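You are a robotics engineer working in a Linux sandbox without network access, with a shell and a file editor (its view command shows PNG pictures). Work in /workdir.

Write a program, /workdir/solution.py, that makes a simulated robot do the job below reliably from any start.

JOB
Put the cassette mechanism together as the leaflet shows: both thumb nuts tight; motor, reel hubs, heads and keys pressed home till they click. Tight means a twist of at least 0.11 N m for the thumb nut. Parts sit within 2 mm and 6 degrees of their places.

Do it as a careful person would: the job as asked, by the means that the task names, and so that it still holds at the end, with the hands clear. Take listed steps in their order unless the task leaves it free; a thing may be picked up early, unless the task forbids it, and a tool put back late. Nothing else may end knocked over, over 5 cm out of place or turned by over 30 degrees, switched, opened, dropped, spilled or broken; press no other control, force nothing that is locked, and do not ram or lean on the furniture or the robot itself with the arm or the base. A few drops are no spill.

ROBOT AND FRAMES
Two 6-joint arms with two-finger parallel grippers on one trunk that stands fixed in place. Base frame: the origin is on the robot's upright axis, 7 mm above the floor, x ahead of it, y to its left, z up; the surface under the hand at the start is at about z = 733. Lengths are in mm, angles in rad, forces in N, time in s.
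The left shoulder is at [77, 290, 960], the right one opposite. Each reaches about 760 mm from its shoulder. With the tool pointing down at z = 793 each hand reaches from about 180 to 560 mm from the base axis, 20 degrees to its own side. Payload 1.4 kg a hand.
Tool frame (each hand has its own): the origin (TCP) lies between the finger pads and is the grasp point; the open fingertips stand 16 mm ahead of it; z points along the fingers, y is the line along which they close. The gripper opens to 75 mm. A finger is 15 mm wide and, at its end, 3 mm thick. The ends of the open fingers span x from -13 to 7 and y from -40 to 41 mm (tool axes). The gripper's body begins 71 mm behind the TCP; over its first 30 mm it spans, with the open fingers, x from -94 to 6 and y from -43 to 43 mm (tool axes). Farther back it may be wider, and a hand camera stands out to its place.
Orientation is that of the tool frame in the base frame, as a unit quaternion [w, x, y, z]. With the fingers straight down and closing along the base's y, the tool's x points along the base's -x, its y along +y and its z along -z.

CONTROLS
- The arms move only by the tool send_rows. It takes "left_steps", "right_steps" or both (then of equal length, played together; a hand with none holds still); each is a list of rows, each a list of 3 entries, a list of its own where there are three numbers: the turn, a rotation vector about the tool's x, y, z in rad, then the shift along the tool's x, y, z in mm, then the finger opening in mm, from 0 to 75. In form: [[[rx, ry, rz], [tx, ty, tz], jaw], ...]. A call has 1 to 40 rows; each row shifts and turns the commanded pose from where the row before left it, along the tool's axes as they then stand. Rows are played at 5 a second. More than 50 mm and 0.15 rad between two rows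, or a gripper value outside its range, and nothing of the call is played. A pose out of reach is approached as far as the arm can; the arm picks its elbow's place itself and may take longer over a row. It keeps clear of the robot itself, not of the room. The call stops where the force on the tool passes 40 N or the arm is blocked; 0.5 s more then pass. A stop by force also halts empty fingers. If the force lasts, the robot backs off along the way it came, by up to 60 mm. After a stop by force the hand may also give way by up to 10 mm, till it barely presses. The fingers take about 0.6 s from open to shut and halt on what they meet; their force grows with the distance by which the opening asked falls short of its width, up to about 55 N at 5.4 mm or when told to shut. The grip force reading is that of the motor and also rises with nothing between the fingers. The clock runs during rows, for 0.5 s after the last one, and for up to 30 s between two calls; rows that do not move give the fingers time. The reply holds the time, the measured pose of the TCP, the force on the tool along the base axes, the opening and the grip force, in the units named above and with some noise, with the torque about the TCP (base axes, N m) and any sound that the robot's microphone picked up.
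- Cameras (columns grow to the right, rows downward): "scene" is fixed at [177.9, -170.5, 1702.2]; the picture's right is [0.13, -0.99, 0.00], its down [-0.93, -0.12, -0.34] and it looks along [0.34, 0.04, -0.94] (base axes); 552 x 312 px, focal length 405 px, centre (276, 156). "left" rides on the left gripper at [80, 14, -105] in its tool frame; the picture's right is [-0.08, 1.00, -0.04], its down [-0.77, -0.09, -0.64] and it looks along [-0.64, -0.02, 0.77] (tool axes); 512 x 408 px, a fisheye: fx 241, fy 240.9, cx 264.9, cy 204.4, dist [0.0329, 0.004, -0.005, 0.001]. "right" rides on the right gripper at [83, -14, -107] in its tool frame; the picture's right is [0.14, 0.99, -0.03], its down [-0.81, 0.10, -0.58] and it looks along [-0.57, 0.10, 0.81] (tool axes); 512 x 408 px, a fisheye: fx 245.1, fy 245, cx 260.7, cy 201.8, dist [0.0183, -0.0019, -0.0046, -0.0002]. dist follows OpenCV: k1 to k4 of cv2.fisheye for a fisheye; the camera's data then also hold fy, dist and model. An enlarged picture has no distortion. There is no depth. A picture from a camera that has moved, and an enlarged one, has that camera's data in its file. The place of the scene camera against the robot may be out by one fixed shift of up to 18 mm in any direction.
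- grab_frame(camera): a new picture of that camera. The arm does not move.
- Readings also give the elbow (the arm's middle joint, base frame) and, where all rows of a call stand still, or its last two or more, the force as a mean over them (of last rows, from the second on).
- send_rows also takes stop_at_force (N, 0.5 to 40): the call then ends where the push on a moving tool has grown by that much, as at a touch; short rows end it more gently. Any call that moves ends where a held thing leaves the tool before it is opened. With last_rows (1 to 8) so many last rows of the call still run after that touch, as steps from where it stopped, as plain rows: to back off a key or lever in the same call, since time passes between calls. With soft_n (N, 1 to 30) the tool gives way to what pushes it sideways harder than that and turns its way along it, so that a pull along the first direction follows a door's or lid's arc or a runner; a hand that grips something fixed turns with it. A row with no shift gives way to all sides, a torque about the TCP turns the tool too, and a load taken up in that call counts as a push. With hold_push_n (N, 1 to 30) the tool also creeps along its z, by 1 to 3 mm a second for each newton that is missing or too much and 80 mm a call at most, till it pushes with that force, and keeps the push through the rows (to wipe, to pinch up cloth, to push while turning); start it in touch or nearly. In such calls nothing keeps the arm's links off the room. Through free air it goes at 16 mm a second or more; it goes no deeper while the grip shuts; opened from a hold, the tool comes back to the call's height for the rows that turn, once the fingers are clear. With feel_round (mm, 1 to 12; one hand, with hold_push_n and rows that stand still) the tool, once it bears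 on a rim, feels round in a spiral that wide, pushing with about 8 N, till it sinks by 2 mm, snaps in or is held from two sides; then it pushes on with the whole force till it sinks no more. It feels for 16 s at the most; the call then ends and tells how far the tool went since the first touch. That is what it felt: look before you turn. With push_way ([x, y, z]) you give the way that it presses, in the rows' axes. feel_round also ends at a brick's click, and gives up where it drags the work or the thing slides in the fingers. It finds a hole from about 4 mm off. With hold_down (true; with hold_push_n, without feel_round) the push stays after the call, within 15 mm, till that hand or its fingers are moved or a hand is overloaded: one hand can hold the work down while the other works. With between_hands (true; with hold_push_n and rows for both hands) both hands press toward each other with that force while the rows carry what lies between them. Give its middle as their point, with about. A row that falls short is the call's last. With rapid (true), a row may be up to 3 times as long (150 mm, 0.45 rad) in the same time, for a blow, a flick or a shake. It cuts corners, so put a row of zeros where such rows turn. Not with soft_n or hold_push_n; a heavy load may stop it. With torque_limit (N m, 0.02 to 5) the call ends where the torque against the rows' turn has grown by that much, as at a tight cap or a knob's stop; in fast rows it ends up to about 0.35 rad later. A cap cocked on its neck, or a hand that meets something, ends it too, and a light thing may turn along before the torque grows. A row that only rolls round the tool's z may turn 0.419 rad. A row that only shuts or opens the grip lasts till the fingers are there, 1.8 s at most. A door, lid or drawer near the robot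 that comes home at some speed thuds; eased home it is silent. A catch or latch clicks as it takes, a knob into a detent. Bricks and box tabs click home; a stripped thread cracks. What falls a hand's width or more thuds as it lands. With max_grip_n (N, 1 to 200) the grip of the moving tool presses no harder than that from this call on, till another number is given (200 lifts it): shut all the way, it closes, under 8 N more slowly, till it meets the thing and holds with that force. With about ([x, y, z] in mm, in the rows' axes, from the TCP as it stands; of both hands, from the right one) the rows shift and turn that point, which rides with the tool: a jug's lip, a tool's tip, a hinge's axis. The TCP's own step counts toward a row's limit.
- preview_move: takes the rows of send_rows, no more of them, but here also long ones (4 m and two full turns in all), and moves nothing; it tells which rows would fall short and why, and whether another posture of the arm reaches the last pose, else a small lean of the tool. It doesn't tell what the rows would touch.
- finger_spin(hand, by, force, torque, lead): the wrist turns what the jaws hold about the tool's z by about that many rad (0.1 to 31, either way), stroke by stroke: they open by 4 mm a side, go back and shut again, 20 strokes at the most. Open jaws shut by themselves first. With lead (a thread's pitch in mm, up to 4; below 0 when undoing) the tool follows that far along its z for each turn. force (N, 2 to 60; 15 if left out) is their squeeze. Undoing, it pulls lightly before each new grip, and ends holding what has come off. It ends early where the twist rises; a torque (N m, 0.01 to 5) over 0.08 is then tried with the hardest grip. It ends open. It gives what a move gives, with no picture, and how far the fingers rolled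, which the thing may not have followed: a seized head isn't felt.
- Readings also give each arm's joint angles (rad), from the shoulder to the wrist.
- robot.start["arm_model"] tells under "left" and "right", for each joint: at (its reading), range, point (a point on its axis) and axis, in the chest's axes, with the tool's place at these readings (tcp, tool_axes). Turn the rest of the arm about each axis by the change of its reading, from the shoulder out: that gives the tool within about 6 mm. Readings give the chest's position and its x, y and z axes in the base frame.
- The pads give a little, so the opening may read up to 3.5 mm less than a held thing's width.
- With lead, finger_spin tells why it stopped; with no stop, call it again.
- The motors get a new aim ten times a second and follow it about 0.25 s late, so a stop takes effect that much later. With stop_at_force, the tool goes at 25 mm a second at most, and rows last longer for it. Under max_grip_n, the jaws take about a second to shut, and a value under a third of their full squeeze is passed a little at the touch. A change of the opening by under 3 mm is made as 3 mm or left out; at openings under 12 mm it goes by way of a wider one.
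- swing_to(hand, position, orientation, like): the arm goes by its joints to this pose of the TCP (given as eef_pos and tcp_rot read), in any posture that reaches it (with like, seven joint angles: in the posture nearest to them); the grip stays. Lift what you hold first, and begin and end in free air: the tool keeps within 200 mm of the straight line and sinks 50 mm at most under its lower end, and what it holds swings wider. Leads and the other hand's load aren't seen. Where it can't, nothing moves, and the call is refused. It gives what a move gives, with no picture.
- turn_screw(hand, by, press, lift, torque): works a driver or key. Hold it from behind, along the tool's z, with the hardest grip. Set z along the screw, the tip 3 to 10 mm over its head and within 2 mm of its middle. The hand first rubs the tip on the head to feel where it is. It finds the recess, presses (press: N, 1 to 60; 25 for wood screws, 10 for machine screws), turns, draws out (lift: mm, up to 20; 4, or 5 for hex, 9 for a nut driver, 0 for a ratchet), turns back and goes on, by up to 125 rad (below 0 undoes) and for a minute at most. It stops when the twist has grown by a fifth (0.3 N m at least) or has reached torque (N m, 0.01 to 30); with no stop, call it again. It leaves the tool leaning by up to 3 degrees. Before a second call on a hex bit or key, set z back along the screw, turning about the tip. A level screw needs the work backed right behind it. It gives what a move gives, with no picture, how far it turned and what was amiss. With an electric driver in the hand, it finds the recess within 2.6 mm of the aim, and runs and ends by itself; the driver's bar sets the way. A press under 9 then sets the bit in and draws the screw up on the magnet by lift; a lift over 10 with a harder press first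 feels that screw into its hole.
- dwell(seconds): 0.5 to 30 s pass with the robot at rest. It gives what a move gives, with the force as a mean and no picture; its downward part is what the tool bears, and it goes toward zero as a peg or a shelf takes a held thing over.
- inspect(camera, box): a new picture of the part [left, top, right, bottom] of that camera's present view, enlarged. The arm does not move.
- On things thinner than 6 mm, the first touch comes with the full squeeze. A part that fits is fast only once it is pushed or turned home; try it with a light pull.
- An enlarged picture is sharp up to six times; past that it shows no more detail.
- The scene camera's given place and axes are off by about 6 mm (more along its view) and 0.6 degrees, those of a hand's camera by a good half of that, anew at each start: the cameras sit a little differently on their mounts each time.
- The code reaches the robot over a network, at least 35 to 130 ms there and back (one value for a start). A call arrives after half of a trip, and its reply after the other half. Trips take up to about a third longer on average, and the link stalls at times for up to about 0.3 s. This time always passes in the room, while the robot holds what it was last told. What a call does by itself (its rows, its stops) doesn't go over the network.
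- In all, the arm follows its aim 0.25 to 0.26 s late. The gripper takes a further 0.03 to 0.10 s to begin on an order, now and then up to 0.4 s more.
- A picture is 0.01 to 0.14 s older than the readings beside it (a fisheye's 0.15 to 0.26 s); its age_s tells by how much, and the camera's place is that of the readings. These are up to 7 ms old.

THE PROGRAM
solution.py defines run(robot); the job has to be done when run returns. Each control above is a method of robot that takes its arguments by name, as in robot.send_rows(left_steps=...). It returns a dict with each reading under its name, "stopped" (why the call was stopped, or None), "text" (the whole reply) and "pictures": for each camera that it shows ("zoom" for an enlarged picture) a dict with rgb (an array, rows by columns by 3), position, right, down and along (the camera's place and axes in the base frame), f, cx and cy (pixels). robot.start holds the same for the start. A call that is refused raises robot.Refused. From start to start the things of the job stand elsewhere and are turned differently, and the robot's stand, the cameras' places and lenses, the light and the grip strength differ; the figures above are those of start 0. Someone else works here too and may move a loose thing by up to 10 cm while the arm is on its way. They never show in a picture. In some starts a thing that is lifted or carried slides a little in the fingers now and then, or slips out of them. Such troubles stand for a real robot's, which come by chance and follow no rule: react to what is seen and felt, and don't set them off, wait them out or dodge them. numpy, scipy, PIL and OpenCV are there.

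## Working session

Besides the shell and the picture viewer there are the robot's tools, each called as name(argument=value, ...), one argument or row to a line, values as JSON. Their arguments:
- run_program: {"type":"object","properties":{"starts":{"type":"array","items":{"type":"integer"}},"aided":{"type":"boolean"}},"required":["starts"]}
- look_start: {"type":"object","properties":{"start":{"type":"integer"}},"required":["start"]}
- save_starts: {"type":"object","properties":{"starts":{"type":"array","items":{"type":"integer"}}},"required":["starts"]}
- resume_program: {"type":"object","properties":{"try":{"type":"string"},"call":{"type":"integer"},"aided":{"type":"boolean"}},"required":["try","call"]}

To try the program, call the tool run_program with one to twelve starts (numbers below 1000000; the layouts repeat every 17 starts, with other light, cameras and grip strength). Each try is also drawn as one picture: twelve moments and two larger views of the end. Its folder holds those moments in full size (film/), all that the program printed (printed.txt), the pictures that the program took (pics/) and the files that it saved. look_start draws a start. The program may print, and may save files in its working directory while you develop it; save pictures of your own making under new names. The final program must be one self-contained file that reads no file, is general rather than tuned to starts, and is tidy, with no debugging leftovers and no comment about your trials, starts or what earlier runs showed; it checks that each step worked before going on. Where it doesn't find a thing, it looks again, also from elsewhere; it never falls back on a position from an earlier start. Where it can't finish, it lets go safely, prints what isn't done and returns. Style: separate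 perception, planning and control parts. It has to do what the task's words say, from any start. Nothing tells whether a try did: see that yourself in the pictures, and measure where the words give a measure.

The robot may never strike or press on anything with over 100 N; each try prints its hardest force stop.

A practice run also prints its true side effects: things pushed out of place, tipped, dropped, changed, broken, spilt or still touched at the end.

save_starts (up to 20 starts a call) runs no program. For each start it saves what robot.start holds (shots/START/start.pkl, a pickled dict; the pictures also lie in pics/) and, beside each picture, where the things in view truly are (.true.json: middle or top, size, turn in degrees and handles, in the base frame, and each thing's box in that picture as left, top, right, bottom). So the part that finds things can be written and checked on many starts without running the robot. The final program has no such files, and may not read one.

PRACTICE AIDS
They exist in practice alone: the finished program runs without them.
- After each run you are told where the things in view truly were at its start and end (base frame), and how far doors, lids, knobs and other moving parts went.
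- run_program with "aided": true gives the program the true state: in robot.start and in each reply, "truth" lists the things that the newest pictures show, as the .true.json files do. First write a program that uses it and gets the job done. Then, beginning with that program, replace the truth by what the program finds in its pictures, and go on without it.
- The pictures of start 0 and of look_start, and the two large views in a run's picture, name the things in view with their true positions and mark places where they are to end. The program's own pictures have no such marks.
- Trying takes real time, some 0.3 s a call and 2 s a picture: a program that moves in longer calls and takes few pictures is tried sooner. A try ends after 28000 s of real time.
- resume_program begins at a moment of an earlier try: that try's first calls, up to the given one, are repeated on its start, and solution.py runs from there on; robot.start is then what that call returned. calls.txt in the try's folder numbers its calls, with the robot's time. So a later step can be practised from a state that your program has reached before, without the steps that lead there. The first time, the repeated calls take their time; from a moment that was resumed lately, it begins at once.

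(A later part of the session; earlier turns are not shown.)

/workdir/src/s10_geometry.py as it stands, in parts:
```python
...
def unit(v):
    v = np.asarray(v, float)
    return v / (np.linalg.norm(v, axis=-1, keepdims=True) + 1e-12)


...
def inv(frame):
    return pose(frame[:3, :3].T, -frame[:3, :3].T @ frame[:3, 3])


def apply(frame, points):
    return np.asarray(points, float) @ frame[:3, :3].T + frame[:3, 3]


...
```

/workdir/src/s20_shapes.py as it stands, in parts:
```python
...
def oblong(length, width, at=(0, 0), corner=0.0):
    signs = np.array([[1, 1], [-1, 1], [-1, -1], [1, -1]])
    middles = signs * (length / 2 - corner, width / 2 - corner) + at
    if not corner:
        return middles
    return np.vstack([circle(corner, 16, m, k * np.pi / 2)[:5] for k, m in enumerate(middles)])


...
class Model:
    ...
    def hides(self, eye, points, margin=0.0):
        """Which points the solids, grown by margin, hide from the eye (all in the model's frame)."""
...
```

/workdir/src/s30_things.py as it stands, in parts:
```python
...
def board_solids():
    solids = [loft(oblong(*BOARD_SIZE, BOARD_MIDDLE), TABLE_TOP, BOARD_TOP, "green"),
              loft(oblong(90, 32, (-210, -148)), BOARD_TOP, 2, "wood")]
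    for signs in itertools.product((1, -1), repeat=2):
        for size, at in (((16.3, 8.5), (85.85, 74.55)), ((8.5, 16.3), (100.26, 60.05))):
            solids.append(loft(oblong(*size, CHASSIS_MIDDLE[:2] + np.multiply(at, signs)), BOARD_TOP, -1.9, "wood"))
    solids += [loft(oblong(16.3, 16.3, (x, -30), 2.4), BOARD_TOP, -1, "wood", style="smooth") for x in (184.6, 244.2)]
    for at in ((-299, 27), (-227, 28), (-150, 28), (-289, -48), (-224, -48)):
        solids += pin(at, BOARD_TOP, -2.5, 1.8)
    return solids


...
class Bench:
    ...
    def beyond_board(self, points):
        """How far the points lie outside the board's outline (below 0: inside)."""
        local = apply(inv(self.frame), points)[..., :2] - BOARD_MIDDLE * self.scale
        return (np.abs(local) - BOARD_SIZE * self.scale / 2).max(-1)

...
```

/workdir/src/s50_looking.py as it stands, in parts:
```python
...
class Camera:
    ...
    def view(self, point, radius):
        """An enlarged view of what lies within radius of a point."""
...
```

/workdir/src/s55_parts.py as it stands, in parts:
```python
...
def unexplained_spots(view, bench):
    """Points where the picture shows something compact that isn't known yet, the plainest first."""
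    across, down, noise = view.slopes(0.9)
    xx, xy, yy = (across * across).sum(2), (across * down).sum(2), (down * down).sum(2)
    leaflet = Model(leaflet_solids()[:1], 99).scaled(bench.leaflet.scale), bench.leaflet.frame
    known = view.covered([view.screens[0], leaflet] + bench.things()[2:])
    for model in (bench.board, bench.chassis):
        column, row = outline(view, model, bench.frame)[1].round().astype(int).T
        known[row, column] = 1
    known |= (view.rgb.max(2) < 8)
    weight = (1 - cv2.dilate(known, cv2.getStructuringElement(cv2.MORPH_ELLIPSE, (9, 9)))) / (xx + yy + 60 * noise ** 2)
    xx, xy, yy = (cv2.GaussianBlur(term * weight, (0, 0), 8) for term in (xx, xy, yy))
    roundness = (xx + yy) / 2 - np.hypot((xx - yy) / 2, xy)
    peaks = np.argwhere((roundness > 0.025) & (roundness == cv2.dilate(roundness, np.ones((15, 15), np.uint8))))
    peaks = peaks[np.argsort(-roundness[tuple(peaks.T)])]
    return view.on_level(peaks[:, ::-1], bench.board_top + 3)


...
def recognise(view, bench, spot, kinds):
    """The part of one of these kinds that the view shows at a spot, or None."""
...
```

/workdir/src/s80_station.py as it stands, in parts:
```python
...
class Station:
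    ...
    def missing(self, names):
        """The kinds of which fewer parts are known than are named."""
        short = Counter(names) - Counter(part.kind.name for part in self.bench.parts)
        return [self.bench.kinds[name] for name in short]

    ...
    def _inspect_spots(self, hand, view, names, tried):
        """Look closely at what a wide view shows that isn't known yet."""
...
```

```bash
cd /workdir && cat src/s80_station.py exp/dbg.py exp/e8.py tools/load.py tools/fake.py tools/mk.sh
```

```text
# =====================================================================================
# CONTROL: moving about the bench and looking round
# =====================================================================================


def raised_posture(hand, place, yaw):
    side = SIDES[hand]
    return backward(hand, pose(rot(side * yaw * EZ) @ rot(-0.45 * EY) @ TOOL_DOWN, np.multiply(place, (1, side, 1))))


class Station:
    """The two arms with their cameras at the bench. One arm works at a time, while the other waits aside."""

    OVERVIEW = {hand: raised_posture(hand, (330, 330, 1040), -0.35) for hand in SIDES}
    ASIDE = {hand: raised_posture(hand, (290, 450, 1040), 0.3) for hand in SIDES}

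    def __init__(self, robot):
        start = robot.start
        self.calibration = Calibration({hand: inv(read_tool(start, hand)) @ camera_frame(start["pictures"][hand])
                                        for hand in SIDES})
        self.arms = {hand: Arm(robot, hand, self.calibration) for hand in SIDES}
        self.cameras = {hand: Camera(robot, arm) for hand, arm in self.arms.items()}
        self.at_work = set(SIDES)
        self.bench = self.lookouts = None

    def room(self, without=None):
        return Room(self.bench, self.calibration, without)

    def travel(self, hand, goal, held=None):
        """Go to a posture by a clear route."""
        for other in self.at_work - {hand}:
            self.step_aside(other)
        self.at_work.add(hand)
        self._go(hand, goal, held)

    def step_aside(self, hand):
        self._go(hand, self.ASIDE[hand])
        self.at_work.discard(hand)

    def _go(self, hand, goal, held=None):
        arm = self.arms[hand]
        load = apply(inv(arm.tool) @ held.frame, held.kind.plain.corners[::3]) if held else ()
        route = self.room(held).route(hand, arm.joints, goal, arm.opening, load)
        if route is None:
            raise Setback(f"the {hand} arm has no clear way")
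        arm.go(route)

    def set_bench(self, behind=None, leaflet=None):
        """Take the bench to be where the calibration has it; an unseen leaflet is taken to stand close behind."""
        self.bench = Bench(self.calibration.chassis, self.calibration.scale, leaflet)
        if leaflet is None:
            self.bench.leaflet = Fit(leaflet_frame(self.bench, behind), 0, 0, 0, None, 1.3)
        room = self.room()
        self.lookouts = {hand: Lookouts(hand, room) for hand in SIDES}

    def get_bearings(self):
        """Find the board, and learn the errors of both arms by looking at the chassis from many sides."""
        for hand, arm in self.arms.items():
            arm.go([self.OVERVIEW[hand]])
        self.calibration.chassis = find_board([camera.whole() for camera in self.cameras.values()])
        for hand, arm in self.arms.items():
            arm.go([self.ASIDE[hand]])
        self.at_work.clear()
        self.set_bench(behind=70)
        for hand in sorted(SIDES, key=lambda hand: np.linalg.norm(ARM_BASE[hand] - self.bench.frame[:3, 3])):
            self._calibrate(hand)

    def _calibrate(self, hand):
        arm, calibration = self.arms[hand], self.calibration
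        visited, sightings, fingers = [], 0, 0
        while sightings < 9 or fingers < 2:
            if len(visited) > 18:
                raise Setback(f"the {hand} camera can't make out the chassis and its own fingers")
            middle, lookouts = apply(calibration.chassis, CHASSIS_MIDDLE), self.lookouts[hand]
            costs = lookouts.costs(middle, (330, 260, 180)[sightings % 3], (0.75, 0.6)[sightings % 2])
            if visited:
                costs -= 2.5 * np.linalg.norm(lookouts.joints[:, None] - visited, axis=2).min(1)
            visited.append(lookouts.joints[costs.argmin()])
            arm.opening = 75 - 20 * (fingers == 1)
            self.travel(hand, visited[-1])
            if fingers < 2:
                fingers += self._sight_fingers(hand)
            view = self.cameras[hand].view(middle, 135 if sightings else 190)
            seen = find_chassis(view, self.bench.chassis.scaled(calibration.scale / self.bench.scale), calibration.chassis)
            if seen.support > 0.55 and seen.count > 120:
                calibration.add(hand, arm.posture, inv(view.frame) @ seen.frame)
                sightings += 1
                if sightings in (1, 3, 9):
                    calibration.solve()
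                    self.set_bench(behind=115)

    def _sight_fingers(self, hand):
        arm = self.arms[hand]
        view = self.cameras[hand].view(apply(arm.tool, (0, 0, 0)), 25 + 0.6 * arm.width)
        seen = find_fingers(view, arm.tool, arm.width)
        if seen.support > 0.6:
            doubt = np.linalg.inv(seen.information) + np.linalg.inv(stiffness(0.002, 0.15))
            self.calibration.finger_fits.append(
                (hand, inv(view.frame) @ seen.frame, np.linalg.cholesky(np.linalg.inv(doubt)).T))
        return seen.support > 0.6

    def views_of(self, point, radius, distance, steepness=0.75, hands=tuple(SIDES)):
        """Views of a point from one lookout after another, each from a new side."""
        eyes = []
        while True:
            options = []
            for hand in hands:
                lookouts = self.lookouts[hand]
                costs = lookouts.costs(point, distance, steepness) + 1.5 * (hand not in self.at_work)
                costs += 0.4 * np.abs(lookouts.joints - self.arms[hand].joints).max(1)
                for eye in eyes:
                    costs += 6 * np.exp(8 * (unit(lookouts.cameras[:, :3, 3] - point) @ unit(eye - point) - 1))
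                options.append((costs.min(), hand, costs.argmin()))
            _, hand, best = min(options)
            self.arms[hand].opening = 75
            self.travel(hand, self.lookouts[hand].joints[best])
            view = self.cameras[hand].view(point, radius)
            eyes.append(view.eye)
            yield view

    def read_leaflet(self):
        """Find the leaflet, and read from it in which order the keys go."""
        views, leaflet = [], None
        for view in itertools.islice(self.views_of(apply(leaflet_frame(self.bench, 170), (15, 150, 0)), 300, 480, 0), 5):
            views = views[-1:] + [view]
            leaflet = find_leaflet(views, self.bench)
            if leaflet.support > 0.55 and leaflet.count > 200:
                break
        else:
            raise Setback("the leaflet wasn't found")
        self.set_bench(leaflet=leaflet)
        drawing = apply(leaflet.frame, leaflet.scale * Model(top_view_solids()).middle)
        orders = []
        for view in itertools.islice(self.views_of(drawing, 75, 280, 0), 6):
            order = read_key_order(view, leaflet)
            if order and order in orders:
                return order
            orders.append(order)
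        raise Setback("the order of the keys couldn't be read from the leaflet")

    def missing(self, names):
        """The kinds of which fewer parts are known than are named."""
        short = Counter(names) - Counter(part.kind.name for part in self.bench.parts)
        return [self.bench.kinds[name] for name in short]

    def search(self, names, near=None, looks=24):
        """Look over the bench, first near a point, till all the parts named are known."""
        bench = self.bench
        grid = np.stack(np.meshgrid(np.arange(-540, 541, 24), np.arange(-264, 313, 24), [BOARD_TOP]), -1).reshape(-1, 3)
        cells = apply(bench.frame, bench.scale * (grid + np.r_[BOARD_MIDDLE, 0]))
        cells = cells[cells[:, 0] > 150]
        chance = np.exp(-np.maximum(bench.beyond_board(cells) - 50, 0) / 25)
        on_leaflet = apply(inv(bench.leaflet.frame), cells)
        chance *= (np.abs(on_leaflet[:, 0]) > LEAFLET_SIZE[0] / 2) | (on_leaflet[:, 2] > 0)
        if near is not None:
            chance *= 0.02 + np.exp(-(np.linalg.norm(cells - near, axis=1) / 110) ** 2)
        covers, tried = {}, []
        for hand, lookouts in self.lookouts.items():
            distance, slope, off = lookouts.sight(cells)
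            covers[hand] = ((distance < 380) & (off < 0.5)) * np.clip((slope - 0.5) / 0.25, 0, 1).astype(np.float32)
        for _ in range(looks):
            if not self.missing(names):
                return
            gains = {hand: covers[hand] @ chance * (1 if hand in self.at_work else 0.6) for hand in SIDES}
            hand = max(gains, key=lambda hand: gains[hand].max())
            lookouts, best = self.lookouts[hand], gains[hand].argmax()
            self.arms[hand].opening = 75
            self.travel(hand, lookouts.joints[best])
            view = self.cameras[hand].view(apply(self.cameras[hand].frame, 100 * Lookouts.BEST_SIGHT), 62)
            self._inspect_spots(hand, view, names, tried)
            chance *= 1 - 0.92 * covers[hand][best] * (view.shows(view.project(cells), 15) & ~view.screened(cells))
            covers[hand][np.linalg.norm(lookouts.cameras[:, :3, 3] - view.eye, axis=1) < 70] *= 0.6

    def _inspect_spots(self, hand, view, names, tried):
        """Look closely at what a wide view shows that isn't known yet."""
        bench = self.bench
        for spot in unexplained_spots(view, bench)[:16]:
            kinds, ray = self.missing(names), spot - view.eye
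            if (not kinds or np.linalg.norm(ray) > 440 or unit(ray)[2] > -0.5 or bench.beyond_board(spot) > 190
                    or sum(np.linalg.norm(spot - other) < 10 for other in tried) > 2
                    or any(part.kind.plain.hides(*apply(inv(part.frame), [view.eye]), apply(inv(part.frame), [spot + ray]), 2)[0]
                           for part in bench.parts)):
                continue
            part = recognise(view, bench, spot, [kind for kind in kinds if kind.model.radius > 40]) or recognise(
                self.cameras[hand].view(spot, 42), bench, spot, [kind for kind in kinds if kind.model.radius <= 40])
            if part and all(np.linalg.norm(part.middle - other.middle) > 8 for other in bench.parts):
                bench.parts.append(part)
            else:
                tried.append(spot)


import pickle, time, os, traceback
np.set_printoptions(precision=2,suppress=True,linewidth=170)
_print=print
def print(*a,**k):
    with open('log.txt','a') as f: _print(*a,file=f)
class Spy:
    def __init__(s,robot):
        s.robot=robot; s.start=robot.start; s.Refused=robot.Refused; s.n=0; s.truth={}; s.r=robot.start; s.note(robot.start); s.verbose=False
    def note(s,r):
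        for t in r.get('truth') or []:
            L=s.truth.setdefault(t['name'],[])
            L[:]=[u for u in L if np.linalg.norm(np.subtract(u['centre'],t['centre']))>6 and t['name'] in('reel gear','thumb nut','reel hub')]+[t]
        if 'truth' in r: s.fresh=r['truth']
    def __getattr__(s,name):
        def call(**k):
            s.n+=1; r=getattr(s.robot,name)(**k); s.note(r)
            if 'time' in r:
                s.r=r
                odd=[l for l in r['text'].split('\n') if not l.startswith(('left','right_','right joints','time','chest'))]
                if odd or r['stopped']: print(f'   #{s.n} REPLY',r['stopped'],odd)
            return r
        return call
def overlay(view,items,name):
    im=view.rgb[...,::-1].copy()
    for k,(m,T) in enumerate(items):
        px=np.round(outline(view,m,T)[1]).astype(int); im[px[:,1],px[:,0]]=[(255,0,255),(255,255,0),(0,0,255)][k%3]
    os.makedirs('ov',exist_ok=True); cv2.putText(im,f'{SPY.n} {name}',(3,14),0,.5,(0,255,255),1); cv2.imwrite(f'ov/{SPY.n:04d}_{name.split()[0]}.jpg',im,[1,93])
def st(a,b): return step_between(a,b)/[DEG,DEG,DEG,1,1,1]
def say(*a): print(f"#{SPY.n} t={SPY.r.get('time',0):.0f} cpu={time.process_time():.0f}",*a,flush=True)
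def state(S):
    c=S.calibration; b=S.bench
    return dict(mounts=c.given_mounts,errors=c.errors,chassis=c.chassis,scale=c.scale,leaflet=tuple(b.leaflet),frame=b.frame,
      parts=[(p.kind.name,p.frame,p.seat and tuple(p.seat)) for p in b.parts],lens={h:k.lens for h,k in S.cameras.items()},
      arms={h:(a.command,a.play,a.opening) for h,a in S.arms.items()},at_work=S.at_work,truth=SPY.truth)
TN={'motor':'drive motor'}
def truth_off(name,mid):
    L=SPY.truth.get(TN.get(name,name+' cap'*('key' in name)),[])
    if not L: return None
    t=min(L,key=lambda t:np.linalg.norm(mid-t['centre'])); return mid-t['centre'],t['tilt']
def keep(name,**k):
    os.makedirs('dump',exist_ok=True)
    for a,v in k.items():
        if isinstance(v,View): k[a]=dict(png=cv2.imencode('.png',v.rgb)[1],f=v.focal,cx=v.centre[0]+.5,cy=v.centre[1]+.5,frame=v.frame,width=getattr(v,'width',75),tool=getattr(v,'tool',None))
    pickle.dump(k,open(f'dump/{SPY.n:04d}_{name}.pkl','wb'))
def wrap_fn(name):
    def deco(f):
        old=globals()[name]; globals()[name]=lambda *a,**k: f(old,*a,**k)
    return deco
def wrap_m(cls,name):
    def deco(f):
        old=getattr(cls,name); setattr(cls,name,lambda *a,**k: f(old,*a,**k))
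    return deco
@wrap_m(Camera,'view')
def _(old,s,*a):
    v=old(s,*a); v.width=s.arm.width; v.tool=s.arm.tool; return v
@wrap_fn('unexplained_spots')
def _(old,v,b):
    sp=old(v,b); w=copy.copy(v); w.rgb=v.rgb.copy()
    for k,p in enumerate(v.project(sp).astype(int)): cv2.circle(w.rgb,tuple(map(int,p)),14,(255,0,0),1); cv2.putText(w.rgb,str(k),(int(p[0])+12,int(p[1])-8),0,.4,(255,0,0),1)
    overlay(w,[],'tile'); keep('tile',view=v,parts=[(p.kind.name,p.frame) for p in b.parts]); say('tile',len(sp)); return sp
@wrap_fn('recognise')
def _(old,v,b,spot,kinds):
    if not kinds: return None
    p=old(v,b,spot,kinds)
    if p or kinds[0].name!='deck plate':
        keep('spot',view=v,spot=spot,kinds=[k.name for k in kinds],parts=[(q.kind.name,q.frame) for q in b.parts],got=p and (p.kind.name,p.frame))
        sup=p and round(fit([v.among(b.things(),spot,45)],p.kind.model,p.frame,stiffness(.01,1),(2,)).support,2)
        overlay(v,[(p.kind.model,p.frame)] if p else [],f'spot {p and p.kind.name} {sup}')
        say('  spot',spot.round(),*((p.kind.name,sup,'up',p.frame[2,:3],truth_off(p.kind.name,p.middle)) if p else ()))
    return p
def run(robot):
    global SPY
    SPY=Spy(robot); S=Station(SPY)
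    S.get_bearings(); c=S.calibration; say(c.chassis[:3,3],c.scale,SPY.truth['deck plate'][0]['size'][0]/130)
    order=S.read_leaflet(); say(order)
    names=[s.kind for s in seats(order,1)]
    S.search(names)
    for h in list(S.at_work): S.step_aside(h)
    say('done; missing',[k.name for k in S.missing(names)])
    pickle.dump(dict(state(S),order=order,calls=SPY.n),open('state.pkl','wb'))
import glob, os, sys, pickle, time
os.environ.setdefault('OPENBLAS_NUM_THREADS','1')
for _f in sorted(glob.glob('/workdir/src/s*.py')):
    exec(compile(open(_f).read(),_f,'exec'))
np.set_printoptions(precision=2,suppress=True,linewidth=170)
def camframe(p):
    R=np.c_[p['right'],p['down'],p['along']]; u,_,vt=np.linalg.svd(R)
    return pose(u@vt,p['position'])
def draw(view,items,sc=1.0,crop=None,text=''):
    im=cv2.resize(view.rgb[...,::-1].copy(),None,fx=sc,fy=sc,interpolation=cv2.INTER_CUBIC)
    for k,(m,T) in enumerate(items):
        c,px,n,l=outline(view,m,T)
        for p in (px+.5)*sc-.5:
            x,y=int(round(p[0])),int(round(p[1]))
            if 0<=x<im.shape[1] and 0<=y<im.shape[0]: im[y,x]=[(255,0,255),(255,255,0),(0,0,255)][k%3]
    if crop is not None:
        c,h=crop; im=cv2.getRectSubPix(im,(h,h),tuple(map(float,np.round(np.array(c)*sc)+.5*(h%2==0))))
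    cv2.putText(im,text,(3,12),0,0.42,(0,255,255),1)
    return im
def mont(ims,cols,out='/tmp/m.png'):
    h=max(i.shape[0] for i in ims); w=max(i.shape[1] for i in ims)
    M=np.zeros(((len(ims)+cols-1)//cols*h,cols*w,3),np.uint8)
    for k,i in enumerate(ims): M[k//cols*h:k//cols*h+i.shape[0],k%cols*w:k%cols*w+i.shape[1]]=i
    cv2.imwrite(out,M)
def bundle(build,par,views,frames,fixed=(),spacing=1.0,reaches=(6,4,3,2,2),sig=1.0,scale=1.0,prior=None):
    """refine shape parameters with a free pose per view"""
    names=[k for k in par if k not in fixed]; par=dict(par); frames=list(frames)
    sc=np.broadcast_to(scale,len(views))
    corners=lambda p: np.vstack([np.vstack([s.low,s.high]) for s in build(**p)])
    for reach in reaches:
        m0=Model(build(**par),spacing); V0=corners(par)
        dV=np.stack([(corners({**par,k:par[k]+1e-3})-V0)/1e-3 for k in names],-1)
        n=len(names); blocks=[]
        for v,T,s in zip(views,frames,sc):
            m=m0.scaled(s)
            ch=outline(v,m,T)[0]
            rows,off,bel,size=edge_equations(v,m,T,reach,None)
            dP=(dV[m.edges[ch,0]]*(1-m.share[ch,None,None])+dV[m.edges[ch,1]]*m.share[ch,None,None])*s
            blocks.append((np.einsum('ij,ijk->ik',rows[:,3:6],dP),rows[:,:6],off,bel*size))
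        x=np.zeros(n+6*len(views))
        for width in np.array([.8,.5,.3,.25])*reach:
            H=np.zeros((len(x),len(x))); g=np.zeros(len(x)); H[:n,:n]=np.eye(n)/sig**2
            for i,(A,B,off,w) in enumerate(blocks):
                idx=np.r_[:n,n+6*i:n+6*i+6]; J=np.c_[A,B]
                ww=w/(1+((off-J@x[idx])/width)**2)**2/(0.3*reach)**2
                H[np.ix_(idx,idx)]+=(J.T*ww)@J; g[idx]+=(J.T*ww)@off
                H[np.ix_(idx[n:],idx[n:])]+=stiffness(.1,10) if prior is None else prior
            x=np.linalg.solve(H,g)
        for k,d in zip(names,x): par[k]+=d
        frames=[nudge(T,x[n+6*i:n+6*i+6]) for i,T in enumerate(frames)]
    sd=np.sqrt(np.diag(np.linalg.inv(H)))[:n]
    print(', '.join(f'{k}={par[k]:.2f}'+('' if s<.06 else f'(±{s:.2f})') for k,s in zip(names,sd)))
    return par,frames
exec(open('/workdir/tools/load.py').read())
def restore(path):
    d=pickle.load(open(path,'rb')); c=Calibration(d['mounts']); c.errors=d['errors']; c.chassis=d['chassis']; c.scale=d['scale']
    b=Bench(d['frame'],d['scale'],Fit(*d['leaflet']))
    for n,f,s in d['parts']: b.parts.append(Part(b.kinds[n],f)); b.parts[-1].seat=s and Seat(*s)
    return c,b,d
#!/bin/bash
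cd /workdir; cat src/s*.py "$@" > solution.py; python3 -m py_compile solution.py; date
```

```bash
cd /workdir && ls data data/009_* | head -40 && ls /tmp/*.py 2>/dev/null && ls runs | tail -20
```

```text
data/009_start12.pkl
data/009_start6.pkl
data/009_start8.pkl

data:
008_start0.pkl
008_start12.pkl
008_start16.pkl
008_start8.pkl
008_start9.pkl
009_start12.pkl
009_start6.pkl
009_start8.pkl
sight.pkl
/tmp/a.py
/tmp/b.py
006_start4
006_start6
007_start4
008_start0
008_start12
008_start16
008_start8
008_start9
009_start12
009_start6
009_start8
010_start0
010_start8
010_start9
011_start8
012_start8
013_start0
013_start16
013_start4
013_start9
```

```bash
cd /workdir && cat /tmp/a.py; echo -----; cat /tmp/b.py; cat runs/013_start4/log.txt 2>/dev/null | head -50; ls runs/013_start4
```

```text
exec(open('/workdir/tools/fake.py').read())
L=pickle.load(open(f'data/009_start6.pkl','rb')); c=L[0]['cal']; b=Bench(c['chassis'],c['scale']); b.leaflet=Fit(leaflet_frame(b,170),0,0,0,None,1.)
ims=[]
for e in [e for e in L if e['tag']=='tile'][:8]:
    v=View(e['pic'],e['frame']); T=e['frame']@inv(c['mount'][e['hand']]); v.screens=[(finger_model(75),T,.8),(Camera.BODY,T,0)]
    t=time.time(); sp=unexplained_spots(v,b); print(len(sp),time.time()-t); im=v.rgb[...,::-1].copy()
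    for k,p in enumerate(v.project(sp).astype(int)): cv2.circle(im,tuple(map(int,p)),14,(0,0,255),1); cv2.putText(im,str(k),(int(p[0])+12,int(p[1])-8),0,.4,(0,0,255),1)
    ims.append(cv2.resize(im,None,fx=.85,fy=.85))
mont(ims,4)
for e in [e for e in L if 'at' in e and e['tag']!='chassis'][::6]:
    v=View(e['pic'],e['frame']); T=e['frame']@inv(c['mount'][e['hand']]); v.screens=[(finger_model(75),T,.8),(Camera.BODY,T,0)]
    t=time.time(); p=recognise(v,b,e['at'],list(b.kinds.values())); print(e['tag'],p and (p.kind.name,p.middle-e['at'],p.frame[2,:3]),round(time.time()-t,2))
-----
exec(open('/workdir/tools/load.py').read())
def nut(root,tip,w0,w1,b,hole,rc):
    tooth=loft(np.array([[tip,-w1],[tip,w1],[root-.3,w0],[root-.3,-w0]]),b,12,'b')
    return [drum(root,b,12,'b',sides=40)]+[moved(tooth,turn(2*np.pi*k/20*EZ)) for k in range(20)]+[mark(circle(hole,24),12,'k'),drum(rc,0,b,'b')]
def motor(h,r2,h2,ro,rs,rw,hw,rp,top,rb,hb): return [drum(rb,0,hb,'s',upper=15,sides=48),drum(15,hb,h,'s',sides=48),drum(15,h,h2,'s',upper=r2,sides=48),mark(circle(ro,48),h2,'o'),drum(rs,h2,hw,'b',upper=rw),drum(rw,hw,top,'b',upper=rp)]
def hub(hf,r,h,rt,top,rs,ws,hs):
    sp=loft(oblong(2*rs,ws),hf,hs,'k',style='smooth')
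    return [drum(8.5,0,hf,'k'),drum(r,hf,h,'k'),drum(r,h,top,'k',upper=rt)]+[moved(sp,turn(k*np.pi/3*EZ)) for k in range(3)]
P={'thumb nut':(nut,dict(root=8.72,tip=9.6,w0=1,w1=.6,b=4,hole=2.74,rc=5.5),('tip',)),'drive motor':(motor,dict(h=22,r2=14,h2=23,ro=13,rs=4.5,rw=3.3,hw=25.5,rp=4.5,top=28.5,rb=14,hb=1),('top',)),
'reel hub':(hub,dict(hf=2,r=4.64,h=12.7,rt=3,top=15,rs=5.5,ws=1.47,hs=11),())}
N={'drive motor':'motor'}; D={}
for s in (12,6,8):
    L=pickle.load(open(f'data/009_start{s}.pkl','rb')); sc=L[0]['cal']['scale']; K=catalogue(sc)
    for e in L:
        if e['tag'] not in P: continue
        k=K[N.get(e['tag'],e['tag'])]; v=View(e['pic'],e['frame']); em=EdgeMap(v,e['at'],.9)
        H=[pose(rot(t*DEG*np.array([np.cos(y*DEG),np.sin(y*DEG),0])),e['at'])@shift(-k.model.middle) for t,y in [(0,0)]+([(t,y) for t in(12,24) for y in range(0,360,30)] if 'motor' in k.name else [])]
        f=max((fit_part([v],k,T,stiffness((.1,.1,.2),10,T)) for _,T in em.best(k.plain,H,30,3)),key=lambda f:f.support); v._slopes={}
        if f.support>.45: D.setdefault(e['tag'],[]).append((v,f.frame,sc))
    del L
ims=[]
for n,(b,par,fx) in P.items():
    V,F,S=zip(*D[n]); par,F=bundle(b,par,V,F,fx,.5,(10,8,6,4,3,2,2),1.,S); M=Model(b(**par),.4)
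    print(np.sort([fit([v],M.scaled(s),T,stiffness(.05,10),(2,)).support for v,T,s in zip(V,F,S)]))
    sl=[-unit(T[:3,3]-v.eye)@T[:3,2] for v,T in zip(V,F)]
    for k in np.argsort(sl)[[0,1,2,3,-5]]:
        m=M.scaled(S[k]); V[k].rgb=(255*(V[k].rgb/255.)**.7).astype(np.uint8); ims.append(draw(V[k],[(m,F[k])],320/(2.2*m.radius*V[k].pixels_per_mm(F[k][:3,3])),(V[k].project(apply(F[k],m.middle)),320),n))
    for v in V: v._slopes={}
mont(ims,5)
#9 t=13 cpu=2 chassis 0.74 126 [ 1.84 -1.33 -0.57  5.09 34.48 11.52] 336
#12 t=20 cpu=3 chassis 0.81 213 [-0.28  0.86 -0.39  7.05 -0.45 -4.02] 253
#14 t=25 cpu=3 chassis 0.78 205 [-0.3   0.29 -0.4   3.97 -0.81 -2.98] 225
#16 t=29 cpu=4 chassis 0.73 186 [ 0.14  0.4  -0.12 -0.24 -1.71  2.03] 360
#18 t=36 cpu=4 chassis 0.79 200 [ 0.4   0.94  0.33 -1.08 -0.48 -0.72] 275
#20 t=39 cpu=4 chassis 0.75 200 [-0.21 -0.28 -0.32  1.9  -1.33  0.12] 187
#22 t=45 cpu=4 chassis 0.74 181 [ 1.07 -0.29 -0.03  0.43  0.67  3.47] 321
#24 t=50 cpu=5 chassis 0.68 177 [ 0.44  0.22 -0.04  0.16 -0.53  2.55] 272
#26 t=52 cpu=5 chassis 0.69 198 [ 0.25  0.11 -0.27 -0.46 -0.84  2.25] 229
#30 t=62 cpu=6 chassis 0.78 151 [-0.24 -1.44  3.73 -2.07  0.44 -8.  ] 350
#33 t=68 cpu=7 chassis 0.79 227 [-0.39 -0.5   0.26 -1.39 -1.   -0.12] 285
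#35 t=72 cpu=7 chassis 0.87 246 [-0.3   0.48  0.2  -1.54 -1.11  0.22] 229
#37 t=77 cpu=8 chassis 0.76 211 [ 0.11 -0.07  0.02  1.04  0.35  2.12] 394
#39 t=82 cpu=9 chassis 0.85 221 [-1.26 -0.94 -0.04  0.55 -0.61 -2.03] 276
#41 t=88 cpu=9 chassis 0.72 221 [-0.13 -0.22  0.28  0.19  0.3  -0.75] 234
#43 t=92 cpu=9 chassis 0.77 233 [ 0.1  -0.08  0.24 -1.78 -0.73  0.77] 448
#45 t=96 cpu=9 chassis 0.76 216 [-0.36 -0.06  0.13 -0.62 -0.14 -0.76] 291
#47 t=100 cpu=9 chassis 0.78 181 [-0.46  0.44 -0.2  -0.01 -0.05 -0.82] 213
#47 t=100 cpu=10 [465.85  17.46 745.84] 0.9891007826553089
[-0.    0.32  0.4   0.86  2.24  0.64  0.    0.03  0.02  0.38  1.4  -0.   -0.08 -0.03 -0.   -0.02 -0.04 -0.05  0.11  0.04 -0.01  0.14  1.01 -0.06  0.08 -0.17 -0.03 -0.19
 -0.07  0.7 ]
[ 0.01  0.2   0.11 -0.69  1.68  4.61  0.    0.05  0.05  0.54  1.45 -0.   -0.1  -0.02 -0.01 -0.01 -0.04 -0.05 -0.1   0.05 -0.12 -0.43  4.86 -3.8  -0.13 -0.09 -0.02  0.19
  0.07 -0.7 ]
res [0.29 0.34 0.13 0.53 0.49 0.45]
#55 t=115 cpu=12 ['record key', 'wind key', 'play key', 'stop key'] 0.7960934900690991 0.9983508802842905 [1175, 1219]
#56 t=119 cpu=12 done 0.9923076923076923
calls.txt
film
film.png
log.txt
ov
pics
printed.txt
sight.pkl
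solution.py
state.pkl
```

```bash
cd /workdir && python3 - <<'E'
import re
p='src/s30_things.py'; s=open(p).read()
s=s.replace('oblong(90, 32, (-210, -148))','oblong(32, 90, (-210, -148))'); open(p,'w').write(s)
p='src/s55_parts.py'; s=open(p).read()
s=s.replace('(roundness > 0.025) & (roundness == cv2.dilate(roundness, np.ones((15, 15), np.uint8)))','(roundness > 0.05) & (roundness == cv2.dilate(roundness, np.ones((21, 21), np.uint8)))'); open(p,'w').write(s)
p='src/s80_station.py'; s=open(p).read()
old=s[s.index('        for spot in unexplained_spots(view, bench)[:16]:'):s.index('            part = recognise(view, bench, spot, [kind')]
new='''        spots = unexplained_spots(view, bench)
        rays = spots - view.eye
        clear = (np.linalg.norm(rays, axis=1) < 440) & (unit(rays)[:, 2] < -0.5) & (bench.beyond_board(spots) < reach)
        for spot, ray in list(zip(spots[clear], rays[clear]))[:20]:
            kinds = self.missing(names)
            if (not kinds or sum(np.linalg.norm(spot - other) < 10 for other in tried) > 2
                    or any(part.kind.plain.hides(*apply(inv(part.frame), [view.eye]), apply(inv(part.frame), [spot + ray]), 2)[0]
                           for part in bench.parts)):
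                continue
'''
s=s.replace(old,new)
s=s.replace('def _inspect_spots(self, hand, view, names, tried):','def _inspect_spots(self, hand, view, names, tried, reach):')
s=s.replace('for _ in range(looks):','for look in range(looks):').replace('self._inspect_spots(hand, view, names, tried)','self._inspect_spots(hand, view, names, tried, 70 + 5 * look)')
open(p,'w').write(s)
E
tools/mk.sh exp/dbg.py exp/e8.py
```

```text
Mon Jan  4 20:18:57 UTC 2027
```

run_program(
  starts=[0,6,9,16],
  aided=true,
)

```text
start 0: the program ran to its end; ended at 249 s after 214 calls; force stops 0; side effects: none; picture: runs/014_start0/film.png
truly, at the start (base frame, mm): flywheel middle [533.0, 22.0, 748.0], turned -99.0 degrees; idler gear middle [393.0, -320.0, 748.0], turned -163.0 degrees; cam gear middle [615.0, 214.0, 748.0], turned -29.0 degrees; reel gear middle [399.0, 223.0, 748.0], turned -168.0 degrees; reel gear middle [608.0, 130.0, 748.0], turned -8.0 degrees; deck plate middle [415.0, 109.0, 755.0], turned 91.0 degrees; pinch roller middle [493.0, -437.0, 747.0], turned -122.0 degrees; drive motor middle [344.0, 61.0, 750.0], turned -54.0 degrees; thumb nut middle [428.0, -25.0, 747.0], turned 99.0 degrees; thumb nut middle [398.0, -389.0, 747.0], turned 2.0 degrees; reel hub middle [473.0, -471.0, 740.0], turned -107.0 degrees; play head middle [624.0, -77.0, 747.0], turned -178.0 degrees; erase head middle [588.0, -223.0, 746.0], turned -142.0 degrees; record key cap middle [387.0, -249.0, 748.0], turned 7.0 degrees; wind key cap middle [502.0, -300.0, 748.0], turned -79.0 degrees; play key cap middle [348.0, -42.0, 740.0], turned 159.0 degrees
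truly, at the end (base frame, mm): flywheel middle [533.0, 22.0, 748.0], turned -99.0 degrees; idler gear middle [393.0, -320.0, 748.0], turned -163.0 degrees; cam gear middle [615.0, 214.0, 748.0], turned -29.0 degrees; reel gear middle [399.0, 223.0, 748.0], turned -168.0 degrees; reel gear middle [608.0, 130.0, 748.0], turned -8.0 degrees; deck plate middle [415.0, 109.0, 755.0], turned 91.0 degrees; pinch roller middle [493.0, -437.0, 747.0], turned -122.0 degrees; drive motor middle [344.0, 61.0, 750.0], turned -54.0 degrees; thumb nut middle [428.0, -25.0, 747.0], turned 99.0 degrees; thumb nut middle [398.0, -389.0, 747.0], turned 2.0 degrees; reel hub middle [473.0, -471.0, 740.0], turned -107.0 degrees; play head middle [624.0, -77.0, 747.0], turned -178.0 degrees; erase head middle [588.0, -223.0, 746.0], turned -142.0 degrees; record key cap middle [387.0, -249.0, 748.0], turned 7.0 degrees; wind key cap middle [502.0, -300.0, 748.0], turned -79.0 degrees; play key cap middle [348.0, -42.0, 740.0], turned 159.0 degrees

start 6: the program ran to its end; ended at 379 s after 410 calls; force stops 0; side effects: none; picture: runs/014_start6/film.png
truly, at the start (base frame, mm): flywheel middle [410.0, 357.0, 759.0], turned -14.0 degrees; idler gear middle [586.0, 84.0, 762.0], turned -175.0 degrees; cam gear middle [348.0, 45.0, 762.0], turned 35.0 degrees; reel gear middle [437.0, 179.0, 762.0], turned -33.0 degrees; reel gear middle [487.0, 352.0, 762.0], turned -121.0 degrees; deck plate middle [339.0, 205.0, 770.0], turned 173.0 degrees; pinch roller middle [407.0, -102.0, 761.0], turned 10.0 degrees; drive motor middle [550.0, 362.0, 765.0], turned -21.0 degrees; thumb nut middle [503.0, -139.0, 762.0], turned 157.0 degrees; reel hub middle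 [586.0, -230.0, 763.0], turned -14.0 degrees; thumb nut middle [335.0, 304.0, 762.0], turned 158.0 degrees; reel hub middle [366.0, -164.0, 763.0], turned -62.0 degrees; play head middle [650.0, -332.0, 756.0], turned -43.0 degrees; record key cap middle [596.0, -282.0, 763.0], turned 153.0 degrees; wind key cap middle [402.0, -295.0, 763.0], turned 137.0 degrees; play key cap middle [555.0, -176.0, 763.0], turned -179.0 degrees
truly, at the end (base frame, mm): flywheel middle [410.0, 357.0, 759.0], turned -14.0 degrees; idler gear middle [586.0, 84.0, 762.0], turned -175.0 degrees; cam gear middle [348.0, 45.0, 762.0], turned 35.0 degrees; reel gear middle [437.0, 179.0, 762.0], turned -33.0 degrees; reel gear middle [487.0, 352.0, 762.0], turned -121.0 degrees; deck plate middle [339.0, 205.0, 770.0], turned 173.0 degrees; pinch roller middle [407.0, -102.0, 761.0], turned 10.0 degrees; drive motor middle [550.0, 362.0, 765.0], turned -21.0 degrees; thumb nut middle [503.0, -139.0, 762.0], turned 157.0 degrees; reel hub middle [586.0, -230.0, 763.0], turned -14.0 degrees; thumb nut middle [335.0, 304.0, 762.0], turned 158.0 degrees; reel hub middle [366.0, -164.0, 763.0], turned -62.0 degrees; play head middle [650.0, -332.0, 756.0], turned -43.0 degrees; erase head middle [598.0, -44.0, 761.0], turned -48.0 degrees; record key cap middle [596.0, -282.0, 763.0], turned 153.0 degrees; wind key cap middle [402.0, -295.0, 763.0], turned 137.0 degrees

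start 9: the program ran to its end; ended at 166 s after 122 calls; force stops 0; side effects: none; picture: runs/014_start9/film.png
truly, at the start (base frame, mm): flywheel middle [365.0, 261.0, 748.0], turned 91.0 degrees; idler gear middle [308.0, -5.0, 748.0], turned -72.0 degrees; cam gear middle [461.0, 278.0, 748.0], turned 144.0 degrees; reel gear middle [174.0, 424.0, 740.0], turned -119.0 degrees; reel gear middle [322.0, 338.0, 748.0], turned -39.0 degrees; deck plate middle [260.0, 298.0, 756.0], turned -83.0 degrees; pinch roller middle [569.0, -256.0, 739.0], turned -100.0 degrees; drive motor middle [184.0, 320.0, 747.0], turned -66.0 degrees; thumb nut middle [305.0, 28.0, 748.0], turned -112.0 degrees; reel hub middle [297.0, -192.0, 749.0], turned 139.0 degrees; thumb nut middle [424.0, 266.0, 748.0], turned -4.0 degrees; reel hub middle [326.0, -228.0, 749.0], turned -107.0 degrees; play head middle [288.0, -84.0, 748.0], turned -65.0 degrees; erase head middle [348.0, -282.0, 738.0], turned 146.0 degrees; record key cap middle [235.0, -67.0, 745.0], turned 19.0 degrees; play key cap middle [276.0, 173.0, 749.0], turned 87.0 degrees
truly, at the end (base frame, mm): flywheel middle [365.0, 261.0, 748.0], turned 91.0 degrees; idler gear middle [308.0, -5.0, 748.0], turned -72.0 degrees; cam gear middle [461.0, 278.0, 748.0], turned 144.0 degrees; reel gear middle [174.0, 424.0, 740.0], turned -119.0 degrees; reel gear middle [322.0, 338.0, 748.0], turned -39.0 degrees; deck plate middle [260.0, 298.0, 756.0], turned -83.0 degrees; pinch roller middle [569.0, -256.0, 739.0], turned -100.0 degrees; drive motor middle [184.0, 320.0, 747.0], turned -66.0 degrees; thumb nut middle [305.0, 28.0, 748.0], turned -112.0 degrees; reel hub middle [297.0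, -192.0, 749.0], turned 139.0 degrees; thumb nut middle [424.0, 266.0, 748.0], turned -4.0 degrees; reel hub middle [326.0, -228.0, 749.0], turned -107.0 degrees; play head middle [288.0, -84.0, 748.0], turned -65.0 degrees; erase head middle [348.0, -282.0, 738.0], turned 146.0 degrees; record key cap middle [235.0, -67.0, 745.0], turned 19.0 degrees; play key cap middle [276.0, 173.0, 749.0], turned 87.0 degrees

start 16: the program ran to its end; ended at 160 s after 121 calls; force stops 0; side effects: none; picture: runs/014_start16/film.png
truly, at the start (base frame, mm): flywheel middle [442.0, -128.0, 746.0], turned -107.0 degrees; idler gear middle [564.0, 146.0, 746.0], turned 164.0 degrees; cam gear middle [394.0, 74.0, 746.0], turned 105.0 degrees; reel gear middle [324.0, 31.0, 746.0], turned -131.0 degrees; reel gear middle [422.0, 365.0, 746.0], turned 60.0 degrees; deck plate middle [310.0, 129.0, 754.0], turned 128.0 degrees; drive motor middle [438.0, -20.0, 754.0], turned -104.0 degrees; thumb nut middle [649.0, -303.0, 745.0], turned -98.0 degrees; thumb nut middle [644.0, -372.0, 736.0], turned -19.0 degrees; reel hub middle [557.0, -261.0, 747.0], turned 135.0 degrees; play head middle [333.0, 181.0, 745.0], turned 98.0 degrees; record key cap middle [726.0, -203.0, 746.0], turned 178.0 degrees; play key cap middle [747.0, -79.0, 746.0], turned 26.0 degrees; wind key cap middle [496.0, -157.0, 746.0], turned 108.0 degrees; stop key cap middle [532.0, -211.0, 746.0], turned 92.0 degrees; cassette parts board middle [522.0, 4.0, 740.0], turned -52.0 degrees
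truly, at the end (base frame, mm): flywheel middle [442.0, -128.0, 746.0], turned -107.0 degrees; idler gear middle [564.0, 146.0, 746.0], turned 164.0 degrees; cam gear middle [394.0, 74.0, 746.0], turned 105.0 degrees; reel gear middle [324.0, 31.0, 746.0], turned -131.0 degrees; reel gear middle [422.0, 365.0, 746.0], turned 60.0 degrees; deck plate middle [310.0, 129.0, 754.0], turned 128.0 degrees; pinch roller middle [693.0, 43.0, 736.0], turned 35.0 degrees; drive motor middle [438.0, -20.0, 754.0], turned -104.0 degrees; thumb nut middle [649.0, -303.0, 745.0], turned -98.0 degrees; reel hub middle [678.0, -5.0, 747.0], turned -179.0 degrees; thumb nut middle [644.0, -372.0, 736.0], turned -19.0 degrees; reel hub middle [557.0, -261.0, 747.0], turned 135.0 degrees; play head middle [333.0, 181.0, 745.0], turned 98.0 degrees; erase head middle [638.0, -145.0, 744.0], turned 170.0 degrees; record key cap middle [726.0, -203.0, 746.0], turned 178.0 degrees; play key cap middle [747.0, -79.0, 746.0], turned 26.0 degrees
```

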